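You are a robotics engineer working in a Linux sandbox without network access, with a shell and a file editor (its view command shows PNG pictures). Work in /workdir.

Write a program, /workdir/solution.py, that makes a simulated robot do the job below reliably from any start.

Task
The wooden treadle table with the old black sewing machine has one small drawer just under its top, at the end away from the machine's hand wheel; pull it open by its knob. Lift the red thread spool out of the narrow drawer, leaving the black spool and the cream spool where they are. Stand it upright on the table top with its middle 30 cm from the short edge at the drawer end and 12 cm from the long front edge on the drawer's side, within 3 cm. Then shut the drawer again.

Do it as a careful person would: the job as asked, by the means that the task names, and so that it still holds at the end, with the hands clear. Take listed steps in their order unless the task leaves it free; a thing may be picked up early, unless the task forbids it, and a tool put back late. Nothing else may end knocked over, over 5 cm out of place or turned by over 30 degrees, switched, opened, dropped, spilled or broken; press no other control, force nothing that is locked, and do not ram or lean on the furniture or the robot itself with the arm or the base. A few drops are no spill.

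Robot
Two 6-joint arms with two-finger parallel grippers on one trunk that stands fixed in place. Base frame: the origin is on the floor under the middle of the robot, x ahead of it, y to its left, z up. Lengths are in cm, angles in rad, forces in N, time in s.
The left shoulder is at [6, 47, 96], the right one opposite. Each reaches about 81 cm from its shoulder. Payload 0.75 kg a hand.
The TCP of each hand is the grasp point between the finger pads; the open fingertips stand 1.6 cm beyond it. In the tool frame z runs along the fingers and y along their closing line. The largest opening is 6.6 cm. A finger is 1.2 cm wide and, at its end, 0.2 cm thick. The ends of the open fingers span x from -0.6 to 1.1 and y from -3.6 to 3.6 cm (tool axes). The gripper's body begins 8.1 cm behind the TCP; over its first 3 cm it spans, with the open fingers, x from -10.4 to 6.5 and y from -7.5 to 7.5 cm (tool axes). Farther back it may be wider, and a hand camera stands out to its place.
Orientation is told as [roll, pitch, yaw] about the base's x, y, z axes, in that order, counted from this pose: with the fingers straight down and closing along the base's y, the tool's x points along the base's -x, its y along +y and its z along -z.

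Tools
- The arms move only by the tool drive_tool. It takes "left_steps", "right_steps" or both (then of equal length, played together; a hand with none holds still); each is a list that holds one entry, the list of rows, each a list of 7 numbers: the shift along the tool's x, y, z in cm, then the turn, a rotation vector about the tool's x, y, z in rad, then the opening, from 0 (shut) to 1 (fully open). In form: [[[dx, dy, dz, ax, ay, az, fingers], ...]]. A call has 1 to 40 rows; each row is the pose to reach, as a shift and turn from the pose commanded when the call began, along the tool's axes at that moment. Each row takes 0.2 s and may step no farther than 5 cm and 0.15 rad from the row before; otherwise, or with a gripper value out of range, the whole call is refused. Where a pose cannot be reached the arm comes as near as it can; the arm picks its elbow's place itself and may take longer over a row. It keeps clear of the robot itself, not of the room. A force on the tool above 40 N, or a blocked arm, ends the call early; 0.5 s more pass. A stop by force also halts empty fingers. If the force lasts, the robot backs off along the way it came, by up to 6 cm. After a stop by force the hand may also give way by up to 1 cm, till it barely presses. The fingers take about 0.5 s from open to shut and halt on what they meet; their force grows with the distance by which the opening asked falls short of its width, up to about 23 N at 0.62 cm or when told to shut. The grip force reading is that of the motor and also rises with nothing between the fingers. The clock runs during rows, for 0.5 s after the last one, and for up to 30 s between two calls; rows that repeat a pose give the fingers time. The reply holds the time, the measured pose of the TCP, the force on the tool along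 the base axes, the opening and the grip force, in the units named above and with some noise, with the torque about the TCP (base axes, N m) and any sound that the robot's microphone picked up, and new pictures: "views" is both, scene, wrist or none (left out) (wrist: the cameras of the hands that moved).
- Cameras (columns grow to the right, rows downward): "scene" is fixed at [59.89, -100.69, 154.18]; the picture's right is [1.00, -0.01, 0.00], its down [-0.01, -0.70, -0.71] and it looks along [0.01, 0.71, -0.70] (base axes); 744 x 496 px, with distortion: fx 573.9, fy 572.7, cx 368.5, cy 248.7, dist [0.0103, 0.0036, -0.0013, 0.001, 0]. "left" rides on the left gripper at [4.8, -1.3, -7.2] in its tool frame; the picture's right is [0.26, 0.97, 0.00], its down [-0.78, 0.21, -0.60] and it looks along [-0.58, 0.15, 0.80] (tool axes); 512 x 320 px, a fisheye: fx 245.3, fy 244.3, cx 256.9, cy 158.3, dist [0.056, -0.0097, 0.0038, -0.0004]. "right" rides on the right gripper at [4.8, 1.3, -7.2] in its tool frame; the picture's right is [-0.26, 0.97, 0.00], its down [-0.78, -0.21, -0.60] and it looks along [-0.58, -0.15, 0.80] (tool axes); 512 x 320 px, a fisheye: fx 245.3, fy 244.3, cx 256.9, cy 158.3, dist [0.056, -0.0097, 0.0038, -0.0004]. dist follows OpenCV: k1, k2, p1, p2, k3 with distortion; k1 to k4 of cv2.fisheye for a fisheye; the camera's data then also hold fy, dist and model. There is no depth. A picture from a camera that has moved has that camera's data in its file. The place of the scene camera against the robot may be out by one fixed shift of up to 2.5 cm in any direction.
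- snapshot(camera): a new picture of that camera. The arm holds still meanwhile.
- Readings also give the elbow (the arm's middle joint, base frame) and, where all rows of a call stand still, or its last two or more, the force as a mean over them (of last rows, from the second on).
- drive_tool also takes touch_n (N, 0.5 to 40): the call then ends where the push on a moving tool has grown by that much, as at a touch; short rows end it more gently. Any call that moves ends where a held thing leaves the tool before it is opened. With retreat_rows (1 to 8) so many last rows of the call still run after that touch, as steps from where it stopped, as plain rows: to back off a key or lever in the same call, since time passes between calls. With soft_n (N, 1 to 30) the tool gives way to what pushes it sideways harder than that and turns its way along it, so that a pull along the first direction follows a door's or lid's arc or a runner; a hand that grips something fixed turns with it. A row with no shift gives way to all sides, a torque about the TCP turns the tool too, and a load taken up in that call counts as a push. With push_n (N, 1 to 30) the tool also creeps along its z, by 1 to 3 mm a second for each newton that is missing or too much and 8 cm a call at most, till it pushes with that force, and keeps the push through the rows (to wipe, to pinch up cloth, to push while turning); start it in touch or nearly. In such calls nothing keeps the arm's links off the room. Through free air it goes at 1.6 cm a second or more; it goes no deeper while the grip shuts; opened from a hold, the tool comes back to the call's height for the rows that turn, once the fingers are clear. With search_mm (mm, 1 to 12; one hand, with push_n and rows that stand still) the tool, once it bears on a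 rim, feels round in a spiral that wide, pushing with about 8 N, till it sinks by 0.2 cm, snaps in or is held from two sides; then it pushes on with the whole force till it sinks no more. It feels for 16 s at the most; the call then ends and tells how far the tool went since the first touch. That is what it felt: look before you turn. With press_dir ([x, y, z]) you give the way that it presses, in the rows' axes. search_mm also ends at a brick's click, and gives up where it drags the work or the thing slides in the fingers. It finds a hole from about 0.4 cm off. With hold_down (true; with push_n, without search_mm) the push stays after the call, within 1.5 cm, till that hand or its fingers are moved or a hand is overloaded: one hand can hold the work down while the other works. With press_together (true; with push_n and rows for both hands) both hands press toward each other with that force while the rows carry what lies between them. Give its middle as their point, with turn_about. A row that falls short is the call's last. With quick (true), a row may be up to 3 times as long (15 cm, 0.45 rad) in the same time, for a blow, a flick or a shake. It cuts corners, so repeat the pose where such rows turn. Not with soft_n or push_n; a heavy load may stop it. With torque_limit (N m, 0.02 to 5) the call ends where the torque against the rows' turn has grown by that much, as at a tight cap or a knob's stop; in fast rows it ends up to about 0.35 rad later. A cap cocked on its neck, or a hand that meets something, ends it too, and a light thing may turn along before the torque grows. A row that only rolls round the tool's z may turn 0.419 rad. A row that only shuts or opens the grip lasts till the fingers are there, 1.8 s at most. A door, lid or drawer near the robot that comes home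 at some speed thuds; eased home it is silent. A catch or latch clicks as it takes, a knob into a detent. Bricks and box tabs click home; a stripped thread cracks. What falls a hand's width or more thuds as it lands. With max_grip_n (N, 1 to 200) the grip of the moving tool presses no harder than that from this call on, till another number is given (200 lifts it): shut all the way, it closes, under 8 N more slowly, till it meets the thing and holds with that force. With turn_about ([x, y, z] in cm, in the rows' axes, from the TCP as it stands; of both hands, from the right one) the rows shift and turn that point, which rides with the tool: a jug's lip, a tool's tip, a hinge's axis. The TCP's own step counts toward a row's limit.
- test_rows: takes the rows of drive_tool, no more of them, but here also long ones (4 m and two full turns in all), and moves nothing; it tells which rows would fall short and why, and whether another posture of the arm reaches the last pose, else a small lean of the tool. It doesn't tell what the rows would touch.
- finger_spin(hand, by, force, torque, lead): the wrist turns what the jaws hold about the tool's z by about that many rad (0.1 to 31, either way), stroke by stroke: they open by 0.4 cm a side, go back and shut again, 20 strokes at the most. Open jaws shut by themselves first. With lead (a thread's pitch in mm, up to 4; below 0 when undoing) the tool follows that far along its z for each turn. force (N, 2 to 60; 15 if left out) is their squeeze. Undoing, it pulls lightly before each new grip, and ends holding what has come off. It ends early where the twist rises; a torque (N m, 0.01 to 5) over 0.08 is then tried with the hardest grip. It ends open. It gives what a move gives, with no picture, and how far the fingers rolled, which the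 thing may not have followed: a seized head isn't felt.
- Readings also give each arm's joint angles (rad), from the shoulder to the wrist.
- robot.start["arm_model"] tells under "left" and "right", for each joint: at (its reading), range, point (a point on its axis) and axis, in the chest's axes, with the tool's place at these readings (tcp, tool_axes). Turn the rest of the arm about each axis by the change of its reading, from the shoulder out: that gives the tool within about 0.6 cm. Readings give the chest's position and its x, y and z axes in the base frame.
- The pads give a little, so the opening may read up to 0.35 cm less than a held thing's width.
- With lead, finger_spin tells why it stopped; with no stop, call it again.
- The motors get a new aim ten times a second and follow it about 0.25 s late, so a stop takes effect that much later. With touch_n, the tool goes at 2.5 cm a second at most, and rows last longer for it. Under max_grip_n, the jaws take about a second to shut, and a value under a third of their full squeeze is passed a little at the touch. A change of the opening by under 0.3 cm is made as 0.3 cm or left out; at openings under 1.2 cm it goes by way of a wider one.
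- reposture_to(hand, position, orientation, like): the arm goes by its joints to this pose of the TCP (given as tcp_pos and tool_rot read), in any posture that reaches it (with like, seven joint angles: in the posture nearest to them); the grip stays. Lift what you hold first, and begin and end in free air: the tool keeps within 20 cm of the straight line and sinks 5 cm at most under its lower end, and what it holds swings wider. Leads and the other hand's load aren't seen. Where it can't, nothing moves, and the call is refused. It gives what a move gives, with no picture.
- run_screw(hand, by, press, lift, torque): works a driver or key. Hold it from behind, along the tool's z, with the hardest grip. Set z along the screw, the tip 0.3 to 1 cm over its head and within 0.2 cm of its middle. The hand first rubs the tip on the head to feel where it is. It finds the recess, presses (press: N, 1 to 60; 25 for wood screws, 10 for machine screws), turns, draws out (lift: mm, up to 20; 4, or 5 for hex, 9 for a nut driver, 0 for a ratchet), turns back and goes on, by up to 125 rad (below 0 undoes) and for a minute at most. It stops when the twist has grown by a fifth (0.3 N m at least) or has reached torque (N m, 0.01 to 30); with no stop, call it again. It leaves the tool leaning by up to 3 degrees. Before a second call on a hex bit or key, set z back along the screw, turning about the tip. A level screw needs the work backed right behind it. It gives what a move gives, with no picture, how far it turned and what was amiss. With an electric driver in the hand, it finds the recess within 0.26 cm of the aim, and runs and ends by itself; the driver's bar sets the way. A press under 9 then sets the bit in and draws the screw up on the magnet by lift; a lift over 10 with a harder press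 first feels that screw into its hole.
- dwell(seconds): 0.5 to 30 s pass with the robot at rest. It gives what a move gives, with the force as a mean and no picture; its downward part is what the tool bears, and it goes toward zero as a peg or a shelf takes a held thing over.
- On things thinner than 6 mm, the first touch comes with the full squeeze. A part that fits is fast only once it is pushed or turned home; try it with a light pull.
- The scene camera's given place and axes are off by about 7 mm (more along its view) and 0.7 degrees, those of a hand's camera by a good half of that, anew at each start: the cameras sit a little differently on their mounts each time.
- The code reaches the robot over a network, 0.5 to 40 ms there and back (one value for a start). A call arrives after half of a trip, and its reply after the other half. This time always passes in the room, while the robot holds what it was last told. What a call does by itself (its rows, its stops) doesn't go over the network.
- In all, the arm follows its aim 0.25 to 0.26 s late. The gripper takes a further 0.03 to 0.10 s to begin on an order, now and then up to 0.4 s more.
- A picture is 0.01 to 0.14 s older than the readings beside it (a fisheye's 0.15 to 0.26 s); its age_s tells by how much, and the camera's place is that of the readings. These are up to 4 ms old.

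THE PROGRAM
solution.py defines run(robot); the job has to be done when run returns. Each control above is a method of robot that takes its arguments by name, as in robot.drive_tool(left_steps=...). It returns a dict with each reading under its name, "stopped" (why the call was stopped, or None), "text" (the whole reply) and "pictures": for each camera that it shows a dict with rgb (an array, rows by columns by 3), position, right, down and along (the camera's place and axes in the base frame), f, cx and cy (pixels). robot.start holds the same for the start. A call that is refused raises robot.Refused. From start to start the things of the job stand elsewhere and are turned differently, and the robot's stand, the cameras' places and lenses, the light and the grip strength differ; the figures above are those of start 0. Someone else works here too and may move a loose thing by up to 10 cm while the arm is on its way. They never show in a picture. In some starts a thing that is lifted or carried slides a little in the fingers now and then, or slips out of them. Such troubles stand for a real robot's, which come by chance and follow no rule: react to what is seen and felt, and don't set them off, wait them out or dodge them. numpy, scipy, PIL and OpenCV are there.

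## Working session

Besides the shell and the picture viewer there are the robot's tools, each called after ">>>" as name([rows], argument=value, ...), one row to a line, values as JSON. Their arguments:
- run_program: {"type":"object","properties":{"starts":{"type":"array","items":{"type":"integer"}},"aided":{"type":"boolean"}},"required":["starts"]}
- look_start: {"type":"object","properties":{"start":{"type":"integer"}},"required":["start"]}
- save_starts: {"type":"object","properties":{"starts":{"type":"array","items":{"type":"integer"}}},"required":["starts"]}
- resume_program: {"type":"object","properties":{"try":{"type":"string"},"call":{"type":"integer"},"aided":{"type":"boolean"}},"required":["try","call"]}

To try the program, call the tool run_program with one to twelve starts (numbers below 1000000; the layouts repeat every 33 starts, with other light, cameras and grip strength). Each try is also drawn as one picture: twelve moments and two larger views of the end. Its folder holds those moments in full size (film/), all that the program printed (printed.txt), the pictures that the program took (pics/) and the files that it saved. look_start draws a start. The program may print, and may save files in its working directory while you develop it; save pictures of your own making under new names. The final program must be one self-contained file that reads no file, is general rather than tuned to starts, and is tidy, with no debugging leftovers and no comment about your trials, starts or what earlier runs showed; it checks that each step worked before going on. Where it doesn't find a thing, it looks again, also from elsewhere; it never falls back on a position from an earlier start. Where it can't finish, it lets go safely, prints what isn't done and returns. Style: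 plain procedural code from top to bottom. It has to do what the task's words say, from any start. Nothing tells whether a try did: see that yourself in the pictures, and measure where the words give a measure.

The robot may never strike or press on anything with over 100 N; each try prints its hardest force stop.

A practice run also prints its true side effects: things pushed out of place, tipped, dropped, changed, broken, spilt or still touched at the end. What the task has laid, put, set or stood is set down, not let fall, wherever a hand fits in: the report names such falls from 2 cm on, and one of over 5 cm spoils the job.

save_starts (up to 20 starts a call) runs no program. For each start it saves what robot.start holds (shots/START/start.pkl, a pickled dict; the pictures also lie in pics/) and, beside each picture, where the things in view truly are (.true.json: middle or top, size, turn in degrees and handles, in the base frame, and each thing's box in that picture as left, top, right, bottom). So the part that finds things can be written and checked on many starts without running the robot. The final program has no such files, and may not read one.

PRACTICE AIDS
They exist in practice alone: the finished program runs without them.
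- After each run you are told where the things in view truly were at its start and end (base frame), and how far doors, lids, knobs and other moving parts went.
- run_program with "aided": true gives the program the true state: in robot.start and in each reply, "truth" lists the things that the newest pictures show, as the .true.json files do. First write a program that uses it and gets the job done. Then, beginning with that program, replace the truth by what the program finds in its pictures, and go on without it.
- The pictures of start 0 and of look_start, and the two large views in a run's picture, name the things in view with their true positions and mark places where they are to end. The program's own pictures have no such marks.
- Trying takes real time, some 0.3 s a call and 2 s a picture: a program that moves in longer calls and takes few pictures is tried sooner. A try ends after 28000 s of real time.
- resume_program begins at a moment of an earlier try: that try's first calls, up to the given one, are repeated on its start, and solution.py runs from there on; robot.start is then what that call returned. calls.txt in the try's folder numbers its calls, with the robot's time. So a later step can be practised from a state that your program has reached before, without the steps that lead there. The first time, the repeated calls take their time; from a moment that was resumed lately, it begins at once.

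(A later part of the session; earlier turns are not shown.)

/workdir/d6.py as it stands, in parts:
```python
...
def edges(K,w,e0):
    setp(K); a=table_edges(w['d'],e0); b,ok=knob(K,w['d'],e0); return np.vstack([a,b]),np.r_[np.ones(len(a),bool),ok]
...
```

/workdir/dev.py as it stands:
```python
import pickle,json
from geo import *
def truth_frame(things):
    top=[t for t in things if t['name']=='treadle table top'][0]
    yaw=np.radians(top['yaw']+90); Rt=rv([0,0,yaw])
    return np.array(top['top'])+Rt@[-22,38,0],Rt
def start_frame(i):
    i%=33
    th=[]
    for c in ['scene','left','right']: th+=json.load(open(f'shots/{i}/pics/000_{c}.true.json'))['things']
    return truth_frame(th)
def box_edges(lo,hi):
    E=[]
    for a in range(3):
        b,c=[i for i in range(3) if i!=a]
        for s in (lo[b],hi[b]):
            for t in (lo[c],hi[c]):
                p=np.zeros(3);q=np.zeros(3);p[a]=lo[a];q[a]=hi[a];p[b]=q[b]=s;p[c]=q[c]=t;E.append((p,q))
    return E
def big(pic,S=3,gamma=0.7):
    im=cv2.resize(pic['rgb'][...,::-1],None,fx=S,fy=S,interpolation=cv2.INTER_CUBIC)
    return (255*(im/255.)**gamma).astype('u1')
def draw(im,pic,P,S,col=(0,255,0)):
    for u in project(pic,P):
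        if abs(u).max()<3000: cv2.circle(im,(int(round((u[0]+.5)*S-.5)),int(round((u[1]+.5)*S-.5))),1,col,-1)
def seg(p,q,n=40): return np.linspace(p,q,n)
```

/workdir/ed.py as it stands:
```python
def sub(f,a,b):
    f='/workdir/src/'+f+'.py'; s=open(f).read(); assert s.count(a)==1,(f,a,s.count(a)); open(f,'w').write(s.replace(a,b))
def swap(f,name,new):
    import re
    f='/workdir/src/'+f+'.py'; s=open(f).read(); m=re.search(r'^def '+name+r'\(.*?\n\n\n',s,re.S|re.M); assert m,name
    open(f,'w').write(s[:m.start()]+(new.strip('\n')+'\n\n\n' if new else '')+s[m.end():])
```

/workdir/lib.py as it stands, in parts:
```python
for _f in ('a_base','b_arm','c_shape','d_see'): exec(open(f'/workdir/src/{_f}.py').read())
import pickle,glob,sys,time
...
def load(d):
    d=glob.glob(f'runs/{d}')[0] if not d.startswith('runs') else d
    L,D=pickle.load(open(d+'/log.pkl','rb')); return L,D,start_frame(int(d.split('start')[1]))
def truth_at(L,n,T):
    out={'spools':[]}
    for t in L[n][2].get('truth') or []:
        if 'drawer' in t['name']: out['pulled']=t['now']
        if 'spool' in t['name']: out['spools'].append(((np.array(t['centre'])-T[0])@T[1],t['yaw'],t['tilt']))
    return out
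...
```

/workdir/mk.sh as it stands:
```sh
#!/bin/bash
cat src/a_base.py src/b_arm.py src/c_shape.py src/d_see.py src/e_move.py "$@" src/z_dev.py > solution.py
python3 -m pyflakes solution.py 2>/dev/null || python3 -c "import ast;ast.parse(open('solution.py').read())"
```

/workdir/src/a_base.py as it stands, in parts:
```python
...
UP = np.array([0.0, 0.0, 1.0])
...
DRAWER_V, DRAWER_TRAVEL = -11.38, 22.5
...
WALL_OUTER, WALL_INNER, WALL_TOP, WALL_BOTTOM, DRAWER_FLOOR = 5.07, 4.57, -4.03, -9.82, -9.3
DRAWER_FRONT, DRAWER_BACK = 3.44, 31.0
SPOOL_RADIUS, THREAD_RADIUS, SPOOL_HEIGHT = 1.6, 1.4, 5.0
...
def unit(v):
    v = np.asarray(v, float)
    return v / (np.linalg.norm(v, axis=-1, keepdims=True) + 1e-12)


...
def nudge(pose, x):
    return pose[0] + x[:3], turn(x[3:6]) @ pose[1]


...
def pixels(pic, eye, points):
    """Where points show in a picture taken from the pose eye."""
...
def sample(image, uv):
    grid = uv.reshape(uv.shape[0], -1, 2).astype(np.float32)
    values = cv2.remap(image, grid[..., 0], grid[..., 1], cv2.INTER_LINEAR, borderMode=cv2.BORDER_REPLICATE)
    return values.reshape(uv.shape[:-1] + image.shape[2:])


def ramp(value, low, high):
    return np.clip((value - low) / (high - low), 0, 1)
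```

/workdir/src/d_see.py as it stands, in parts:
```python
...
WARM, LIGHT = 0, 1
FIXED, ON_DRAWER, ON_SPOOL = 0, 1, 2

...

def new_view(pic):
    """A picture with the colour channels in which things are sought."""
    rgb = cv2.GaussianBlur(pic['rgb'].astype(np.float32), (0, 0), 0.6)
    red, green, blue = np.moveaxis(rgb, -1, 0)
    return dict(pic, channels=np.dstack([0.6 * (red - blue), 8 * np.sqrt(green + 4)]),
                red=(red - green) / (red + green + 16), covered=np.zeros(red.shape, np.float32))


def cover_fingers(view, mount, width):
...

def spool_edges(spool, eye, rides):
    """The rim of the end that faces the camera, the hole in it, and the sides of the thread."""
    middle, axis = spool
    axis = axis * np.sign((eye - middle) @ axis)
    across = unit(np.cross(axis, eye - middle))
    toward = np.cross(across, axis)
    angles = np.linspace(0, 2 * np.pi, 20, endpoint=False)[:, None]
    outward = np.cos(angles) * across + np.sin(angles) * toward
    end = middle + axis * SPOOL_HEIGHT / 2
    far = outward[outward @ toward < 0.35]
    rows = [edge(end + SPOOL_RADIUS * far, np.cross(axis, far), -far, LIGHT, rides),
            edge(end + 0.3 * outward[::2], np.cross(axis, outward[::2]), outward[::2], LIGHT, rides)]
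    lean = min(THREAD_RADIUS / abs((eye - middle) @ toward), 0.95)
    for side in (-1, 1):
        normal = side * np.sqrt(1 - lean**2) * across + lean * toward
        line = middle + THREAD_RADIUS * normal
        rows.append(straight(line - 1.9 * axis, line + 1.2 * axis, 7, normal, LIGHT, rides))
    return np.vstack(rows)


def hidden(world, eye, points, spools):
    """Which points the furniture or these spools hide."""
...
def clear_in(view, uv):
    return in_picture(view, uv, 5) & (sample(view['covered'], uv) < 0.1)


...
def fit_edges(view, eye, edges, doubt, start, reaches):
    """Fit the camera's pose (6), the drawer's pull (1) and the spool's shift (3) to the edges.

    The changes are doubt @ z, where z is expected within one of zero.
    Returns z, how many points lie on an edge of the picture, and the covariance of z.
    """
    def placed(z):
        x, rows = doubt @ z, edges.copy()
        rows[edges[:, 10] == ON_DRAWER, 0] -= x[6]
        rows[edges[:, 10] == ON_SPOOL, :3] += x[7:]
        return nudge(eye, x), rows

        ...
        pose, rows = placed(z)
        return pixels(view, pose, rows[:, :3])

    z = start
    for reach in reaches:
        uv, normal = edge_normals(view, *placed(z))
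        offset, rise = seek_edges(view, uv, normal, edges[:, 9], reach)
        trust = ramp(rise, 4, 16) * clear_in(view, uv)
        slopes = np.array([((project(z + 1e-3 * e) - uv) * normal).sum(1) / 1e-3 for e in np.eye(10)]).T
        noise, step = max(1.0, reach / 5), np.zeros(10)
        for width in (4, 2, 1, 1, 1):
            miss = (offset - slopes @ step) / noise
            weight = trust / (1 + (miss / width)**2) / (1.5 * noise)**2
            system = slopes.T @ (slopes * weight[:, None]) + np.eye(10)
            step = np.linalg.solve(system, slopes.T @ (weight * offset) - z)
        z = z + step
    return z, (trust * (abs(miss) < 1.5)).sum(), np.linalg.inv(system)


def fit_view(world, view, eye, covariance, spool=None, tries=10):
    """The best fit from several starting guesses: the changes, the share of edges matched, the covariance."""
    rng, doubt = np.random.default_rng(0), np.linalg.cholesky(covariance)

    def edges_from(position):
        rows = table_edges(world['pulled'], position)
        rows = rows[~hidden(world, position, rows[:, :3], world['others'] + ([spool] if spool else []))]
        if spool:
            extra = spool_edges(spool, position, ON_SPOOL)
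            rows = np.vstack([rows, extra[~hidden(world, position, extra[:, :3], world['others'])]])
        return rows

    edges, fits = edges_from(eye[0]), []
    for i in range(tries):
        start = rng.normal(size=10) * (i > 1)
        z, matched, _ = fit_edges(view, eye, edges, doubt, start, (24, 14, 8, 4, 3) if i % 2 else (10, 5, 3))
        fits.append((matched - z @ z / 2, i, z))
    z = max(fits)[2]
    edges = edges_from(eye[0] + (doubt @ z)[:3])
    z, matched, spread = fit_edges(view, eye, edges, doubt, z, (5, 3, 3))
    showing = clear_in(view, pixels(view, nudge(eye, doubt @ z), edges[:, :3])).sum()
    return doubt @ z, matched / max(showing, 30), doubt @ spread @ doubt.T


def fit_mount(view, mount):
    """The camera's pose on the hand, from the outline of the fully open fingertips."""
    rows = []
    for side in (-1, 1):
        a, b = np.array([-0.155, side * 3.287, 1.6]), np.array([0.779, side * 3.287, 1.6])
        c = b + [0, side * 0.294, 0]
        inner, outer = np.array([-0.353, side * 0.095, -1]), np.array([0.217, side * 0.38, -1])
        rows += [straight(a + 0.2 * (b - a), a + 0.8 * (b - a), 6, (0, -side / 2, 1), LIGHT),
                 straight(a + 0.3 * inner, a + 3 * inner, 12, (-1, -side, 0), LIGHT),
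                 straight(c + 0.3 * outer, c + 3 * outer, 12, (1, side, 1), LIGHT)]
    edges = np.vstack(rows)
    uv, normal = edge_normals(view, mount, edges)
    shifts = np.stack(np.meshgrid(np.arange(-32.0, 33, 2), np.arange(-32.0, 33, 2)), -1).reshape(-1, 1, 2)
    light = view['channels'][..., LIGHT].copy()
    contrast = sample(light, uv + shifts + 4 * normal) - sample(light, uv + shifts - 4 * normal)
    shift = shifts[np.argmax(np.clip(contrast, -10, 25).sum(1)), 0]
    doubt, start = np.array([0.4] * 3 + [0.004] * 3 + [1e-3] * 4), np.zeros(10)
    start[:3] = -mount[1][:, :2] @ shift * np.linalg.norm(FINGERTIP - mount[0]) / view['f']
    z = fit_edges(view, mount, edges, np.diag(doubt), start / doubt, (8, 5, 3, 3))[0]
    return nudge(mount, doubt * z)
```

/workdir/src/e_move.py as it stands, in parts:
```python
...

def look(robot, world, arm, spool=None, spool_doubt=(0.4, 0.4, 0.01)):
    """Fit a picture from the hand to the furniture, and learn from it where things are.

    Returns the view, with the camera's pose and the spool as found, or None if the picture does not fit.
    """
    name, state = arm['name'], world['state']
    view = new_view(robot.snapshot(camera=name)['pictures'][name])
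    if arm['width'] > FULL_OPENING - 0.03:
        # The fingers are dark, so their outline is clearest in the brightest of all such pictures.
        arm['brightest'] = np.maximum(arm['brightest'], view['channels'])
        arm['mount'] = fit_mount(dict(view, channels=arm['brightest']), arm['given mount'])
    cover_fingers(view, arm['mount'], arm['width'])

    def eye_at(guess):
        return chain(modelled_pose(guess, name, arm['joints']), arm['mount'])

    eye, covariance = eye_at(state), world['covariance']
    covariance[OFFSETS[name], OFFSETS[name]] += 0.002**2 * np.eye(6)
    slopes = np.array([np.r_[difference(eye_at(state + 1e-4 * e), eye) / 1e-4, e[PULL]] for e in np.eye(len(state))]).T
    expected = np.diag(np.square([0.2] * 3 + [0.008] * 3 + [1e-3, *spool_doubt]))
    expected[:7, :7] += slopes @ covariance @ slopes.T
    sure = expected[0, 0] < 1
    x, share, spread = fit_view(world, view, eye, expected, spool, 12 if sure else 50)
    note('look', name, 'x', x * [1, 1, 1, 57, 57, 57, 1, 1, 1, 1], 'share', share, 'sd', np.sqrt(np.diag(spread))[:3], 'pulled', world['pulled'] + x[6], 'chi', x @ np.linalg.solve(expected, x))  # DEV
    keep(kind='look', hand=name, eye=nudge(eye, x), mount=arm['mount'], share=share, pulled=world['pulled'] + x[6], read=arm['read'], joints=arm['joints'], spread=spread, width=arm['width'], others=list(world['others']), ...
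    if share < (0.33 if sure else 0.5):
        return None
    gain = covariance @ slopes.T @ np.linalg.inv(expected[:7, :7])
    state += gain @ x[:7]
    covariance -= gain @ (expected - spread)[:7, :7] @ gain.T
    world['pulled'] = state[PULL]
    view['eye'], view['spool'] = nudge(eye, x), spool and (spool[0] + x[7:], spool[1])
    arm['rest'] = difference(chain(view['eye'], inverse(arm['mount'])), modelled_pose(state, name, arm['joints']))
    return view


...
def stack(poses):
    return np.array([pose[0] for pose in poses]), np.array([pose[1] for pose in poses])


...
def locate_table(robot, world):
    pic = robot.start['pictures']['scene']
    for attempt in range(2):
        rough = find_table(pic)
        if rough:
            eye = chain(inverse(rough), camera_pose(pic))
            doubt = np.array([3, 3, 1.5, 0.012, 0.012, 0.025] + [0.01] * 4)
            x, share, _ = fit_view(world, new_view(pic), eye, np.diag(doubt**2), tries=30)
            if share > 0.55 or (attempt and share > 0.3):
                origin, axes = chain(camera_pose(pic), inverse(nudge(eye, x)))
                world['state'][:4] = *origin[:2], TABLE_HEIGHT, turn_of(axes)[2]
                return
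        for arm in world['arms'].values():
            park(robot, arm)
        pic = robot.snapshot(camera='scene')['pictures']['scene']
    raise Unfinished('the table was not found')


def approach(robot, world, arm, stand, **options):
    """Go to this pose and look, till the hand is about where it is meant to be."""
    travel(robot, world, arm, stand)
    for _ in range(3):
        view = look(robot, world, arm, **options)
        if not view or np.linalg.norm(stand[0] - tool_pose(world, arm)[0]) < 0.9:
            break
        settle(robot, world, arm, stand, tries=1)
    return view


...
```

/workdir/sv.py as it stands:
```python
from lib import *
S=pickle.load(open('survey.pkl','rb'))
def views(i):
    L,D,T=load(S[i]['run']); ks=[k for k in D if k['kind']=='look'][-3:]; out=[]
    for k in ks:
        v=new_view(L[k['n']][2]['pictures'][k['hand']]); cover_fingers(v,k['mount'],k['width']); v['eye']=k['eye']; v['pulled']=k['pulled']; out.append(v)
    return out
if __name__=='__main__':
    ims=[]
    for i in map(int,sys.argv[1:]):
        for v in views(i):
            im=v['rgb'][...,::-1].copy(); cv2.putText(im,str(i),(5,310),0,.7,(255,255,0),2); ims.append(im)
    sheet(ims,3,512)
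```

View /workdir/z.png

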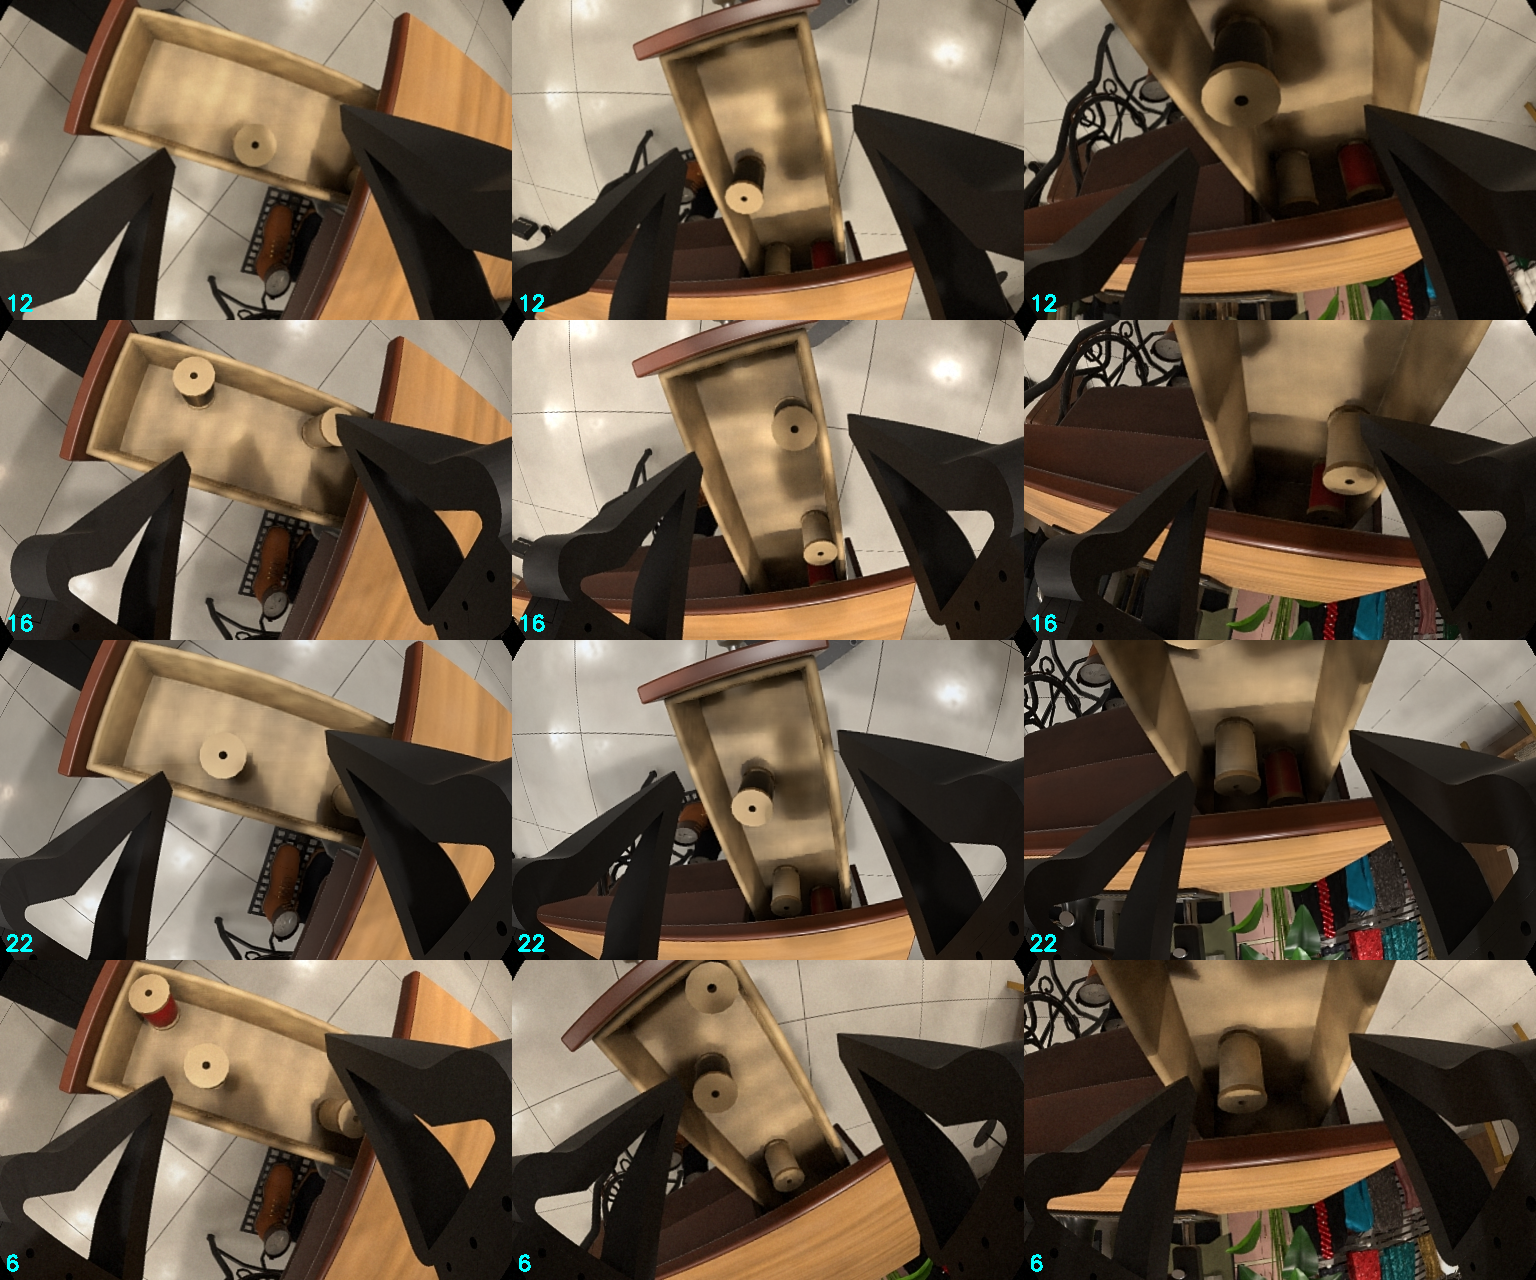

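```bash
cd /workdir && cat > r1.py <<'E'
from sv import *
for i in sorted(S):
    red=S[i]['spools'][0]; w=dict(pulled=22.5,others=[(p,UP) for p in S[i]['spools'][1:]]); o=[]
    for v in views(i):
        e=v['eye'][0]; t=unit((e-red)*[1,1,0]); a=np.cross(UP,t)
        P=np.array([red+1.4*(np.cos(x)*t+np.sin(x)*a)+h*UP for x in (-.7,0,.7) for h in (-1.6,-.8,0,.8)])
        uv=pixels(v,v['eye'],P); ok=clear_in(v,uv)&~hidden(w,e,P,w['others'])
        k=(red[2]+2.5-P[:,2])/(e[2]-P[:,2]); ok&=np.linalg.norm((P+(e-P)*k[:,None]-red)[:,:2],axis=1)>1.7
        R=np.array([(0.15,y,-0.7) for y in np.arange(-22,-2,1.)]+[(-20.2,y,-2.3) for y in np.arange(-16,-7,1.)]); ru=pixels(v,v['eye'],R); rk=clear_in(v,ru)
        o.append('%2d %s rim %s'%(ok.sum(),np.round(np.percentile(sample(v['red'],uv)[ok],[20,50]),2) if ok.any() else '-----------', np.round(np.percentile(sample(v['red'],ru)[rk],90),2) if rk.any() else '-'))
    print(i,*o,sep=' | ')
E
python3 r1.py; python3 - <<'E'
import sys; sys.argv=['x']
exec(open('/workdir/sv.py').read().split("if __name__")[0].replace("from lib","import os; os.chdir('/workdir'); sys.path.insert(0,'/workdir')\nfrom lib"))
ims=[]
for i,k in ((2,2),(13,2),(14,2),(23,2),(21,0),(9,2)):
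    v=views(i)[k]; c=pixels(v,v['eye'],S[i]['spools'][0]).astype(int); im=cv2.copyMakeBorder(v['rgb'][...,::-1],60,60,60,60,0)[c[1]:c[1]+120,c[0]:c[0]+120]
    ims.append(cv2.resize((255*(im/255.)**.6).astype('u1'),(360,360),interpolation=cv2.INTER_CUBIC))
cv2.imwrite('z.png',np.vstack([np.hstack(ims[:3]),np.hstack(ims[3:])]))
E
```

```text
0 |  0 ----------- rim 0.28 | 12 [0.31 0.48] rim 0.31 | 12 [0.23 0.53] rim 0.33
1 | 12 [0.37 0.43] rim 0.27 | 12 [0.35 0.41] rim 0.32 | 10 [0.44 0.47] rim 0.32
2 |  7 [0.14 0.23] rim 0.28 | 12 [0.3  0.35] rim 0.32 |  0 ----------- rim 0.33
3 |  2 [0.1 0.1] rim 0.27 | 12 [0.3  0.36] rim 0.3 |  0 ----------- rim 0.31
4 |  0 ----------- rim 0.28 | 12 [0.34 0.49] rim 0.31 | 12 [0.44 0.46] rim 0.32
5 |  0 ----------- rim 0.26 | 12 [0.37 0.43] rim 0.31 |  3 [0.31 0.32] rim 0.32
6 | 12 [0.15 0.36] rim 0.28 |  0 ----------- rim 0.32 |  0 ----------- rim 0.35
7 |  4 [0.11 0.11] rim 0.23 | 12 [0.27 0.35] rim 0.32 |  0 ----------- rim 0.34
8 | 12 [0.54 0.58] rim 0.33 | 12 [0.49 0.55] rim 0.34 | 10 [0.57 0.61] rim 0.36
9 | 12 [0.26 0.33] rim 0.29 | 12 [0.44 0.49] rim 0.29 |  7 [0.39 0.56] rim 0.32
10 | 10 [0.16 0.21] rim 0.28 | 12 [0.45 0.51] rim 0.34 | 12 [0.42 0.5 ] rim 0.34
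11 | 12 [0.35 0.41] rim 0.28 | 12 [0.47 0.52] rim 0.29 | 12 [0.48 0.54] rim 0.32
12 |  0 ----------- rim 0.27 | 12 [0.49 0.53] rim 0.32 | 12 [0.52 0.55] rim 0.33
13 |  0 ----------- rim 0.27 |  9 [0.32 0.36] rim 0.32 |  9 [0.34 0.38] rim 0.33
14 | 12 [0.23 0.45] rim 0.3 | 12 [0.24 0.49] rim 0.27 | 12 [0.4  0.49] rim 0.32
15 | 12 [0.26 0.35] rim 0.28 | 12 [0.45 0.5 ] rim 0.3 | 12 [0.44 0.49] rim 0.32
16 |  0 ----------- rim 0.26 |  6 [0.5  0.54] rim 0.31 |  5 [0.56 0.59] rim 0.33
17 |  2 [0.29 0.33] rim 0.24 | 12 [0.31 0.36] rim 0.28 | 11 [0.27 0.42] rim 0.31
18 | 10 [0.19 0.24] rim 0.28 | 12 [0.14 0.24] rim 0.32 |  0 ----------- rim 0.34
19 | 12 [0.27 0.33] rim 0.25 | 12 [0.24 0.46] rim 0.31 | 12 [0.36 0.44] rim 0.31
20 | 12 [0.11 0.19] rim 0.25 |  7 [0.15 0.16] rim 0.31 |  0 ----------- rim 0.32
21 | 12 [0.11 0.19] rim 0.27 |  4 [0.11 0.15] rim 0.29 |  0 ----------- rim 0.31
22 |  0 ----------- rim 0.26 | 12 [0.4  0.46] rim 0.3 | 12 [0.29 0.47] rim 0.31
23 |  0 ----------- rim 0.26 | 12 [0.31 0.44] rim 0.27 | 12 [0.26 0.48] rim 0.31
24 |  0 ----------- rim 0.29 | 12 [0.34 0.38] rim 0.32 |  0 ----------- rim 0.34
25 | 10 [0.14 0.19] rim 0.29 | 12 [0.16 0.23] rim 0.3 |  0 ----------- rim 0.34
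26 |  9 [0.12 0.16] rim 0.27 | 12 [0.11 0.24] rim 0.29 |  0 ----------- rim 0.3
27 | 12 [0.1  0.16] rim 0.25 | 10 [0.18 0.24] rim 0.31 |  0 ----------- rim 0.31
28 | 12 [0.34 0.41] rim 0.27 | 11 [0.28 0.53] rim 0.33 |  6 [0.51 0.52] rim 0.33
29 | 12 [0.22 0.37] rim 0.29 | 12 [0.36 0.41] rim 0.32 |  0 ----------- rim 0.34
30 | 12 [0.22 0.34] rim 0.27 | 12 [0.25 0.48] rim 0.29 | 12 [0.24 0.49] rim 0.32
31 |  0 ----------- rim 0.18 | 12 [0.3 0.4] rim 0.33 |  0 ----------- rim 0.35
32 |  5 [0.1  0.12] rim 0.26 | 12 [0.48 0.53] rim 0.32 | 12 [0.51 0.56] rim 0.33
```

View /workdir/z.png

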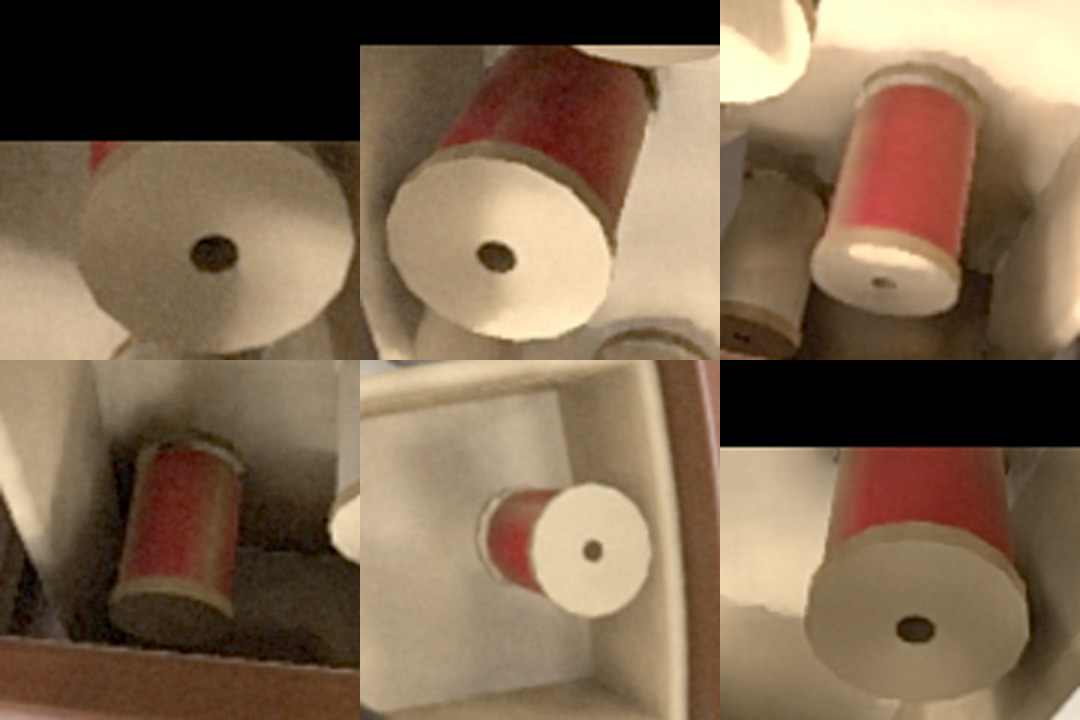

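```bash
cd /workdir && cat > p8.py <<'E'
from ed import *
swap('d_see','new_view','''
def new_view(pic):
    """A picture with the colour channels in which things are sought."""
    rgb = cv2.GaussianBlur(pic['rgb'].astype(np.float32), (0, 0), 0.6)
    red, green, blue = np.moveaxis(rgb, -1, 0)
    return dict(pic, channels=np.dstack([0.6 * (red - blue), 8 * np.sqrt(green + 4)]), tones=8 * np.sqrt(rgb + 4),
                red=(red - 2 * green + blue) / (red + green + 16), covered=np.zeros(red.shape, np.float32))
''')
swap('d_see','spool_edges','')
sub('d_see','FIXED, ON_DRAWER, ON_SPOOL = 0, 1, 2','FIXED, ON_DRAWER = 0, 1')
sub('d_see',"Fit the camera's pose (6), the drawer's pull (1) and the spool's shift (3) to the edges.","Fit the camera's pose (six figures) and the drawer's pull to the edges.")
sub('d_see',"        rows[edges[:, 10] == ON_SPOOL, :3] += x[7:]\n","")
sub('d_see',"for e in np.eye(10)]).T","for e in np.eye(7)]).T")
sub('d_see',"np.zeros(10)\n        for width","np.zeros(7)\n        for width")
sub('d_see',"weight[:, None]) + np.eye(10)","weight[:, None]) + np.eye(7)")
sub('d_see',"def fit_view(world, view, eye, covariance, spool=None, tries=10):","def fit_view(world, view, eye, covariance, tries):")
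sub('d_see',"""        rows = rows[~hidden(world, position, rows[:, :3], world['others'] + ([spool] if spool else []))]
        if spool:
            extra = spool_edges(spool, position, ON_SPOOL)
            rows = np.vstack([rows, extra[~hidden(world, position, extra[:, :3], world['others'])]])
        return rows
""","""        return rows[~hidden(world, position, rows[:, :3], world['others'] + ([world['red']] if world['red'] else []))]
""")
sub('d_see',"rng.normal(size=10) * (i > 1)","rng.normal(size=7) * (i > 1)")
sub('d_see',"[0.004] * 3 + [1e-3] * 4), np.zeros(10)","[0.004] * 3 + [1e-3]), np.zeros(7)")
sub('e_move',"def look(robot, world, arm, spool=None, spool_doubt=(0.4, 0.4, 0.01)):","def look(robot, world, arm):")
sub('e_move',"with the camera's pose and the spool as found, or None","with the camera's pose, or None")
sub('e_move',"[1e-3, *spool_doubt]))\n    expected[:7, :7] +=","[1e-3]))\n    expected +=")
sub('e_move',"eye, expected, spool, 12","eye, expected, 12")
sub('e_move',"x * [1, 1, 1, 57, 57, 57, 1, 1, 1, 1]","x * [1, 1, 1, 57, 57, 57, 1]")
sub('e_move',"spool=spool and (spool[0] + x[7:], spool[1])","spool=world['red']")
sub('e_move',"np.linalg.inv(expected[:7, :7])\n    state += gain @ x[:7]\n    covariance -= gain @ (expected - spread)[:7, :7] @ gain.T","np.linalg.inv(expected)\n    state += gain @ x\n    covariance -= gain @ (expected - spread) @ gain.T")
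sub('e_move',"view['eye'], view['spool'] = nudge(eye, x), spool and (spool[0] + x[7:], spool[1])","view['eye'] = nudge(eye, x)")
sub('e_move',"0.025] + [0.01] * 4)","0.025, 0.01])")
sub('e_move',"np.diag(doubt**2), tries=30)","np.diag(doubt**2), 30)")
sub('e_move',"def approach(robot, world, arm, stand, **options):","def approach(robot, world, arm, stand):")
sub('e_move',"view = look(robot, world, arm, **options)","view = look(robot, world, arm)")
E
python3 p8.py
cat > src/d_spools.py <<'E'
# ---------------------------------------------------------------- finding the spools

def arc(radius, level, count, spread=np.pi):
    """Points on a spool, each with its outward side, in the axes: toward the camera, across, along the spool."""
    angles = (np.arange(count) + 0.5) * 2 * spread / count - spread
    outward = np.c_[np.cos(angles), np.sin(angles), np.zeros(count)]
    return np.c_[radius * outward + level * UP, outward]


SPOOL_RIMS = np.vstack([arc(SPOOL_RADIUS, 2.5, 20), arc(SPOOL_RADIUS, -2.5, 7, 1.2), arc(THREAD_RADIUS, -2.15, 5, 1.0)])
SPOOL_HOLE = np.vstack([arc(0.12, 2.5, 3), arc(0.55, 2.5, 6)])
SPOOL_THREAD = np.vstack([arc(THREAD_RADIUS, level, 3, 1.1) for level in np.linspace(-1.7, 1.5, 5)])


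def spool_signs(world, view, middles, axes, known, reach):
    """For each of these places: how well the view shows a spool's outline there, and how much red thread."""
    eye = view['eye']
    offset = eye[0] - middles
    axes = axes * np.sign((offset * axes).sum(1, keepdims=True))
    across = unit(np.cross(axes, offset))
    frames = np.stack([np.cross(across, axes), across, axes], 1)
    aside, above = (frames[:, 0] * offset).sum(1)[:, None], (axes * offset).sum(1)[:, None]
    lean = np.minimum(THREAD_RADIUS / aside, 0.95) * np.ones(12)
    outward = np.stack([lean, np.sqrt(1 - lean**2) * np.repeat([-1, 1], 6), 0 * lean], -1)
    sides = np.concatenate([THREAD_RADIUS * outward + np.tile(np.linspace(-1.8, 1.8, 6), 2)[:, None] * UP, outward], -1)

    def shown(local):
        points = middles[:, None] + local[..., :3] @ frames
        uv = pixels(view, eye, points)
        share = (2.5 - local[..., 2]) / np.maximum(above - local[..., 2], 1e-3)
        shaded = np.hypot(local[..., 0] + share * (aside - local[..., 0]), local[..., 1] * (1 - share)) < SPOOL_RADIUS + 0.1
        shaded = np.where(local[..., 2] < 2.5, shaded, above < 4)
        return points, uv, clear_in(view, uv) & ~hidden(world, eye[0], points, known) & ~shaded

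    outline = 0.0
    for local, tangents in ((SPOOL_RIMS, np.cross(UP, SPOOL_RIMS[:, 3:]) @ frames), (sides, axes[:, None])):
        points, uv, seen = shown(local)
        tangent = reach * unit(pixels(view, eye, points + 0.05 * tangents) - uv)
        normal = tangent[..., ::-1] * [1, -1]
        crosswise, lengthwise = [np.linalg.norm(sample(view['tones'], uv + step) - sample(view['tones'], uv - step), axis=-1)
                                 for step in (normal, tangent)]
        outline += (seen * ((crosswise - lengthwise) / (crosswise + lengthwise + 8) - 0.15)).sum(1)
    _, uv, seen = shown(SPOOL_HOLE)
    light = sample(view['tones'], uv)[..., 0]
    dark = np.sort(light[:, 3:], 1)[:, 1] / light[:, :3].mean(1)
    outline += seen.all(1) * (8 * ramp(dark, 1.0, 1.5) - 1)
    _, uv, seen = shown(SPOOL_THREAD)
    return outline, (seen * (ramp(sample(view['red'], uv), 0.02, 0.2) - 0.2)).sum(1)


def best_spool(world, views, middles, axes, known, red, reach):
    """The likeliest of these places, and its score; red weighs the thread's colour."""
    axes = np.broadcast_to(axes, middles.shape)
    free = np.all([np.linalg.norm(middles - middle, axis=1) > 2.8 for middle, _ in known] + [np.ones(len(middles))], axis=0)
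    outline, thread = np.sum([spool_signs(world, view, middles, axes, known, reach) for view in views], axis=0)
    score = np.where(free, outline + red * np.minimum(thread, 12 + 0.2 * thread), -99)
    best = np.argmax(score)
    return (middles[best], axes[best]), score[best], thread[best]


def level_grid(low, high, level, step):
    ticks = [np.arange(a, b + 1e-6, step) for a, b in zip(low, high)]
    return np.stack(np.meshgrid(*ticks, [level]), -1).reshape(-1, 3)


def drawer_grid(world, level, step):
    room = WALL_INNER - SPOOL_RADIUS + 0.2
    return level_grid((DRAWER_FRONT + 1.3 - world['pulled'], DRAWER_V - room),
                      (DRAWER_BACK - 1.3 - world['pulled'], DRAWER_V + room), level, step)


def refine_spool(world, views, spool, known, red, span=0.3):
    for span, reach in ((span, 2.5), (0.12, 1.5)):
        middles = level_grid(spool[0][:2] - span, spool[0][:2] + span, spool[0][2], min(span / 4, 0.15))
        spool, score, thread = best_spool(world, views, middles, spool[1], known, red, reach)
    return spool, score, thread
E
sed -i 's#src/d_see.py#src/d_see.py src/d_spools.py#' mk.sh; sed -i "s/'c_shape','d_see')/'c_shape','d_see','d_spools')/" lib.py
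cat > r2.py <<'E'
from sv import *
for i in sorted(S)[int(sys.argv[1])::2]:
    w=dict(pulled=22.5,others=[]); V=views(i); t=time.time(); G=drawer_grid(w,-6.8,0.25); known=[]; o=[]
    for k in range(4):
        s,sc,th=best_spool(w,V,G,UP,known,1.0 if k==0 else 0,3.5); s,sc2,th=refine_spool(w,V,s,known,0.3 if k==0 else 0)
        known.append(s); d=[np.linalg.norm(s[0]-p) for p in S[i]['spools']]; j=np.argmin(d)
        o.append('%d u%5.1f %s %4.1f/%4.1f r%4.1f'%(j,s[0][0],'(%5.2f %5.2f)'%tuple((s[0]-S[i]['spools'][j])[:2]) if d[j]<1.5 else '   ------    ',sc,sc2,th))
    print('%2d'%i,*o,'%.0fs'%(time.time()-t),sep=' | ',flush=True)
E
(python3 r2.py 0 > o0.txt & python3 r2.py 1 > o1.txt; wait); sort -n o0.txt o1.txt
```

```text
 0 | 1 u -6.2 (-0.31  0.02) 51.1/59.2 r-5.2 | 0 u  1.0 (-0.32  0.07) 27.7/32.3 r20.1 | 2 u  6.0 (-0.05  0.06) 11.4/14.4 r-5.6 | 2 u  4.8    ------      6.0/ 5.4 r-1.7 | 2s
 1 | 0 u  0.9 (-0.23  0.07) 55.2/49.1 r31.8 | 1 u -5.5 (-0.32  0.05) 44.6/55.7 r-8.4 | 2 u-17.3 (-0.28 -0.05) 35.3/41.8 r-3.0 | 0 u  4.8    ------      1.5/-1.3 r-5.7 | 2s
 2 | 0 u -8.3 (-0.41  0.06) 56.6/47.9 r12.0 | 1 u -1.2 (-0.35  0.08) 47.7/54.4 r-9.0 | 2 u-13.3 (-0.39  0.09) 35.0/36.7 r-4.4 | 1 u  4.9    ------      4.4/ 0.3 r-2.7 | 2s
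 3 | 1 u -5.8 (-0.25  0.02) 49.6/61.1 r-6.5 | 0 u-12.8 (-0.31  0.08) 33.6/38.4 r 7.6 | 2 u  5.4 (-1.11  0.22) 12.4/10.5 r-5.1 | 2 u  4.7    ------      3.6/-0.6 r-6.0 | 2s
 4 | 1 u -7.6 (-0.26  0.09) 42.1/50.2 r-2.8 | 2 u  4.6 (-0.05  0.03) 17.8/22.1 r-6.2 | 0 u  4.9 (-1.02 -0.03) 12.6/ 9.0 r19.2 | 0 u  7.1    ------      4.4/-0.0 r 3.1 | 2s
 5 | 0 u -8.0 (-0.32  0.05) 64.0/61.1 r13.0 | 1 u -5.0 (-0.29  0.04) 44.9/52.9 r-8.4 | 2 u-17.0 (-0.32  0.03) 38.5/43.0 r-3.0 | 1 u  5.2    ------      6.2/ 0.2 r-3.7 | 2s
 6 | 0 u-17.2 (-0.25  0.01) 42.0/41.5 r 9.8 | 2 u  0.7 (-0.31  0.02) 40.2/47.6 r-8.8 | 1 u-11.3 (-0.31  0.07) 32.8/35.1 r-2.6 | 2 u  4.9    ------      3.1/ 1.5 r 0.0 | 2s
 7 | 1 u -5.6 (-0.38 -0.04) 49.6/58.6 r-4.8 | 0 u-11.7 (-0.35  0.02) 36.0/35.7 r 9.6 | 2 u  7.2 ( 0.42 -0.00)  7.8/ 7.1 r-5.2 | 2 u  3.8    ------      6.5/ 2.5 r-4.8 | 2s
 8 | 0 u  2.5 (-0.20  0.07) 39.3/32.2 r35.6 | 2 u-17.2 (-0.34  0.07) 35.3/39.6 r-2.8 | 1 u -5.5 (-0.26  0.04) 28.7/43.1 r-7.3 | 0 u  4.7    ------      6.0/ 2.7 r 7.0 | 2s
 9 | 0 u -5.9 (-0.34  0.11) 59.6/57.9 r23.3 | 1 u -6.7 (-0.29  0.09) 41.3/52.5 r-3.0 | 2 u  4.8 (-0.84  0.12) 11.7/13.5 r-5.0 | 2 u  5.4    ------      5.9/ 3.6 r-5.7 | 2s
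10 | 0 u -5.3 (-0.29  0.05) 78.6/69.8 r29.9 | 1 u-11.7 (-0.31  0.05) 37.1/42.8 r-3.0 | 2 u  0.3 (-0.29  0.06) 33.1/35.2 r-6.4 | 2 u  4.7    ------      5.8/-1.7 r 1.1 | 2s
11 | 0 u -3.3 (-0.22  0.06) 78.9/79.8 r33.0 | 1 u-10.9 (-0.26  0.09) 39.2/42.3 r-3.0 | 2 u  1.1 (-0.23 -0.03) 30.6/40.4 r-9.0 | 2 u  3.9    ------      6.6/ 1.3 r-0.7 | 2s
12 | 1 u -7.0 (-0.31  0.02) 41.1/49.6 r-6.0 | 2 u  4.8 (-0.46  0.10) 12.6/10.6 r-6.6 | 0 u  4.8 (-1.08 -0.14) 12.5/11.5 r18.4 | 0 u  6.9    ------      1.9/-1.7 r-2.1 | 2s
13 | 0 u -7.0 (-0.41  0.03) 61.5/59.8 r18.5 | 2 u  0.5 (-0.34  0.03) 39.9/46.0 r-9.0 | 1 u-11.4 (-0.27  0.04) 36.3/40.3 r-2.8 | 2 u  4.8    ------      3.0/ 0.1 r-1.3 | 2s
14 | 0 u  1.3 ( 0.28  0.04) 51.8/37.9 r29.9 | 1 u -5.6 ( 0.04  0.05) 40.8/37.2 r-5.3 | 2 u  5.4 (-0.92  0.16)  7.6/ 6.2 r-3.8 | 0 u  3.9    ------      5.3/ 0.2 r-2.9 | 2s
15 | 0 u -5.9 (-0.28  0.07) 73.8/66.7 r31.1 | 1 u -6.9 (-0.33 -0.01) 41.0/47.7 r-5.5 | 2 u  5.3 (-0.14 -0.04) 11.5/15.9 r-6.0 | 2 u  6.8    ------      5.9/ 1.1 r-1.0 | 2s
16 | 2 u -1.1 (-0.33  0.02) 32.4/48.7 r-8.0 | 1 u-13.1 (-0.32  0.04) 36.1/39.9 r-4.4 | 0 u  4.8 (-0.47 -0.05)  9.5/12.2 r12.0 | 0 u  4.7    ------      9.3/ 4.7 r-1.0 | 2s
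17 | 1 u -5.6 (-0.35  0.04) 39.0/52.8 r-7.0 | 2 u-17.2 (-0.27  0.02) 36.8/41.8 r-2.6 | 0 u  2.7 (-0.19  0.09) 17.0/18.1 r22.4 | 0 u  1.2    ------      5.5/ 0.7 r-8.7 | 2s
18 | 0 u-11.8 (-0.41  0.09) 48.8/45.6 r12.1 | 1 u -3.1 (-0.24  0.10) 41.2/48.9 r-7.0 | 2 u-15.2 (-0.34  0.07) 35.2/43.9 r-4.7 | 1 u  4.7    ------      7.8/ 3.3 r-1.6 | 2s
19 | 0 u -2.9 (-0.39  0.11) 68.2/73.4 r27.0 | 1 u -9.1 (-0.42  0.01) 43.9/50.0 r-3.0 | 2 u  3.0 (-0.33  0.02) 19.7/30.3 r-8.8 | 2 u  6.0    ------      3.6/ 1.3 r 0.0 | 2s
20 | 0 u-15.7 (-0.32 -0.04) 46.3/46.2 r 6.5 | 1 u-10.5 (-0.33  0.03) 35.3/39.6 r-2.8 | 2 u  1.5 (-0.33  0.03) 29.2/34.5 r-9.0 | 2 u  3.8    ------      6.1/ 2.1 r-1.3 | 2s
21 | 0 u-17.1 (-0.36  0.04) 42.1/42.0 r 7.2 | 1 u -9.5 (-0.38  0.14) 39.8/41.6 r-3.0 | 2 u  2.7 (-0.24  0.00) 17.3/26.1 r-9.0 | 2 u  4.4    ------      7.4/-0.7 r-6.4 | 2s
22 | 1 u-10.0 (-0.30  0.02) 23.5/33.1 r-3.0 | 2 u  1.8 (-0.37  0.02) 23.4/33.9 r-6.6 | 0 u  5.1 (-1.19  0.00)  7.6/ 8.1 r18.3 | 2 u  4.4    ------      7.1/ 5.2 r-0.3 | 2s
23 | 0 u  4.3 ( 0.00 -0.10) 33.1/24.2 r18.5 | 2 u -1.1 (-0.28  0.00) 41.6/56.7 r-9.0 | 1 u-13.1 (-0.30 -0.06) 32.5/34.1 r-4.4 | 0 u  7.3    ------      2.4/ 1.5 r 0.0 | 2s
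24 | 0 u-11.6 (-0.34  0.03) 45.9/42.3 r10.6 | 1 u -4.8 (-0.34  0.09) 41.4/57.8 r-8.0 | 2 u-16.9 (-0.36  0.07) 36.1/37.9 r-2.3 | 1 u  4.9    ------      7.2/ 0.9 r-1.2 | 2s
25 | 1 u -6.2 (-0.25  0.00) 47.2/57.4 r-2.5 | 0 u-13.8 (-0.28  0.12) 36.3/39.6 r10.3 | 2 u  6.9 ( 0.81 -0.01)  9.7/ 6.0 r-5.2 | 2 u  3.2    ------      6.7/ 0.2 r-7.5 | 2s
26 | 0 u-12.7 (-0.28  0.13) 43.0/42.2 r 9.3 | 1 u -3.3 (-0.31  0.02) 51.1/58.9 r-8.4 | 2 u-15.4 (-0.23  0.04) 41.7/46.0 r-4.8 | 1 u  4.8    ------     10.5/ 4.6 r-6.3 | 2s
27 | 1 u -8.4 (-0.32 -0.03) 47.9/53.6 r-3.2 | 0 u-14.0 (-0.20 -0.02) 32.9/35.2 r 8.1 | 2 u  3.6 (-0.25 -0.05) 18.0/23.8 r-7.9 | 2 u  4.9    ------      5.3/ 0.4 r-5.7 | 2s
28 | 1 u -3.3 (-0.36  0.03) 35.1/49.6 r-8.0 | 2 u-15.2 (-0.23 -0.02) 33.9/41.6 r-4.4 | 0 u  2.9 (-0.01  0.06)  9.1/17.1 r28.4 | 2 u -9.2    ------      2.2/-4.0 r-5.4 | 2s
29 | 0 u -7.8 (-0.23  0.03) 43.5/39.7 r19.1 | 1 u-10.9 (-0.27  0.04) 35.3/38.5 r-2.3 | 2 u  1.1 (-0.31 -0.00) 29.3/38.6 r-9.0 | 2 u  4.8    ------      4.0/ 0.5 r 0.2 | 2s
30 | 0 u -2.6 (-0.24 -0.00) 79.8/73.3 r23.6 | 1 u -1.3 (-0.22  0.01) 57.6/64.8 r-9.0 | 2 u-13.4 (-0.27  0.03) 36.4/39.8 r-4.6 | 2 u-15.2    ------      4.4/ 0.2 r-3.8 | 2s
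31 | 0 u-10.9 ( 0.25  0.04) 37.4/31.2 r 8.9 | 1 u -5.0 ( 0.04  0.05) 40.3/44.4 r-8.4 | 2 u-16.8 ( 0.31  0.01) 25.6/27.5 r-2.8 | 1 u  5.2    ------      7.8/ 1.8 r-1.6 | 2s
32 | 0 u -6.1 (-0.36  0.04) 67.2/62.4 r23.2 | 2 u -1.3 (-0.37  0.07) 50.5/54.1 r-7.4 | 1 u-13.2 (-0.29  0.05) 40.7/43.5 r-4.6 | 2 u  5.1    ------      5.7/ 2.4 r-0.9 | 2s
```

```bash
cd /workdir && cat > r3.py <<'E'
from sv import *
for i in (2,10,14,31,19):
    L,D,T=load(S[i]['run']); ks=[k for k in D if k['kind']=='look'][-3:]; V=views(i)
    print(i,'S',np.round(S[i]['spools'],2)[:,:2].tolist(),S[i]['pulled'],S[i]['est'])
    for k,v in zip(ks,V):
        t=truth_at(L,k['n'],T); w=dict(pulled=22.5,others=[]); o=[]
        for p,_,_ in t['spools']:
            s,sc,th=refine_spool(w,[v],(p,UP),[],0,0.6)
            o.append('%s d %s %.0f'%(np.round(p,2),np.round((s[0]-p)[:2],2),sc))
        print('  ',t.get('pulled'),round(k['pulled'],2),np.round(k['eye'][0],1),*o,sep=' | ')
print([t for t in L[ks[1]['n']][2]['truth'] if 'spool' in t['name']][0])
E
python3 r3.py
```

```text
2 S [[-7.88, -9.89], [-0.87, -8.83], [-12.9, -8.82]] 22.5 22.547906170638733
   | 22.5 | 22.56 | [ -9.2 -14.1  12.9] | [-7.88 -9.89 -6.8 ] d [-0.36  0.15] 18 | [-0.87 -8.83 -6.8 ] d [-0.36  0.12] 24 | [-12.9   -8.82  -6.8 ] d [-0.42  0.12] 18
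   | 22.5 | 22.54 | [-18.4  -8.6  11.6] | [-7.88 -9.89 -6.8 ] d [-0.36  0.  ] 20 | [-12.9   -8.82  -6.8 ] d [-0.36  0.06] 20 | [-0.87 -8.83 -6.8 ] d [-0.3   0.03] 23
   | 22.5 | 22.55 | [-13.6 -11.5   3. ] | [-7.88 -9.89 -6.8 ] d [-0.54  0.09] 14 | [-0.87 -8.83 -6.8 ] d [-0.39  0.09] 9 | [-12.9   -8.82  -6.8 ] d [-0.72 -0.72] 0
10 S [[-5.04, -11.13], [-11.43, -12.32], [0.59, -12.33]] 22.5 22.571866647607298
   | 22.5 | 22.55 | [ -9.3 -14.6  12.9] | [ -5.04 -11.13  -6.8 ] d [-0.33  0.06] 19 | [-11.43 -12.32  -6.8 ] d [-0.36  0.03] 18 | [  0.59 -12.33  -6.8 ] d [-0.45  0.03] 9
   | 22.5 | 22.57 | [-18.   -8.2  11.9] | [ -5.04 -11.13  -6.8 ] d [-0.27  0.03] 22 | [-11.43 -12.32  -6.8 ] d [-0.3   0.06] 25 | [  0.59 -12.33  -6.8 ] d [-0.27  0.03] 12
   | 22.5 | 22.57 | [-13.5 -11.4   2.9] | [ -5.04 -11.13  -6.8 ] d [-0.33  0.06] 24 | [  0.59 -12.33  -6.8 ] d [-0.24  0.03] 11 | [-11.43 -12.32  -6.8 ] d [0.54 0.45] 1
14 S [[1.04, -10.81], [-5.63, -14.25], [6.32, -14.31]] 22.5 22.406034808071222
   | 22.5 | 22.44 | [ -9.3 -14.3  12.9] | [  1.04 -10.81  -6.8 ] d [-0.21  0.09] 12 | [ -5.63 -14.25  -6.8 ] d [-0.12  0.09] 18
   | 22.5 | 22.42 | [-18.3  -8.4  12.1] | [  1.04 -10.81  -6.8 ] d [ 0.6  -0.21] 16 | [ -5.63 -14.25  -6.8 ] d [ 0.39 -0.33] 25 | [  6.32 -14.31  -6.8 ] d [-0.72 -0.48] 6
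   | 22.5 | 22.41 | [-13.  -11.2   2.8] | [  1.04 -10.81  -6.8 ] d [0.21 0.03] 21 | [ -5.63 -14.25  -6.8 ] d [0.18 0.  ] 22 | [  6.32 -14.31  -6.8 ] d [0.15 0.09] 8
31 S [[-11.15, -12.42], [-5.05, -10.28], [-17.07, -10.26]] 22.5 21.899450259395728
   | 22.5 | 21.73 | [ -9.3 -14.5  13. ] | [-11.15 -12.42  -6.8 ] d [0.36 0.06] 16 | [ -5.05 -10.28  -6.8 ] d [0.45 0.06] 20 | [-17.07 -10.26  -6.8 ] d [0.45 0.  ] 26
   | 22.5 | 21.88 | [-18.   -8.4  11.8] | [-11.15 -12.42  -6.8 ] d [0.12 0.03] 23 | [-17.07 -10.26  -6.8 ] d [0.06 0.03] 13 | [ -5.05 -10.28  -6.8 ] d [0.09 0.06] 21
   | 22.5 | 21.9 | [-13.4 -11.7   3.1] | [-11.15 -12.42  -6.8 ] d [ 0.54 -0.66] 0 | [ -5.05 -10.28  -6.8 ] d [-0.12  0.06] 21 | [-17.07 -10.26  -6.8 ] d [-0.72 -0.72] 0
19 S [[-2.5, -8.54], [-8.71, -13.31], [3.31, -13.32]] 22.5 22.57754329857865
   | 22.5 | 22.52 | [ -9.2 -14.1  13.6] | [-2.5  -8.54 -6.8 ] d [-0.24  0.12] 22 | [ -8.71 -13.31  -6.8 ] d [-0.42  0.03] 16 | [  3.31 -13.32  -6.8 ] d [-0.54 -0.03] 6
   | 22.5 | 22.57 | [-17.9  -8.4  12.3] | [-2.5  -8.54 -6.8 ] d [-0.24  0.09] 26 | [ -8.71 -13.31  -6.8 ] d [-0.36  0.06] 26 | [  3.31 -13.32  -6.8 ] d [-0.42  0.06] 11
   | 22.5 | 22.58 | [-13.7 -11.7   2.7] | [-2.5  -8.54 -6.8 ] d [-0.48  0.12] 27 | [ -8.71 -13.31  -6.8 ] d [-0.48  0.  ] 13 | [  3.31 -13.32  -6.8 ] d [-0.48  0.03] 15
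{'name': 'thread spool', 'centre': [42.4, 2.8, 69.2], 'size': [3.2, 3.2, 5.0], 'yaw': 66.0, 'tilt': 0, 'foot_top_z': [66.7, 71.7]}
```

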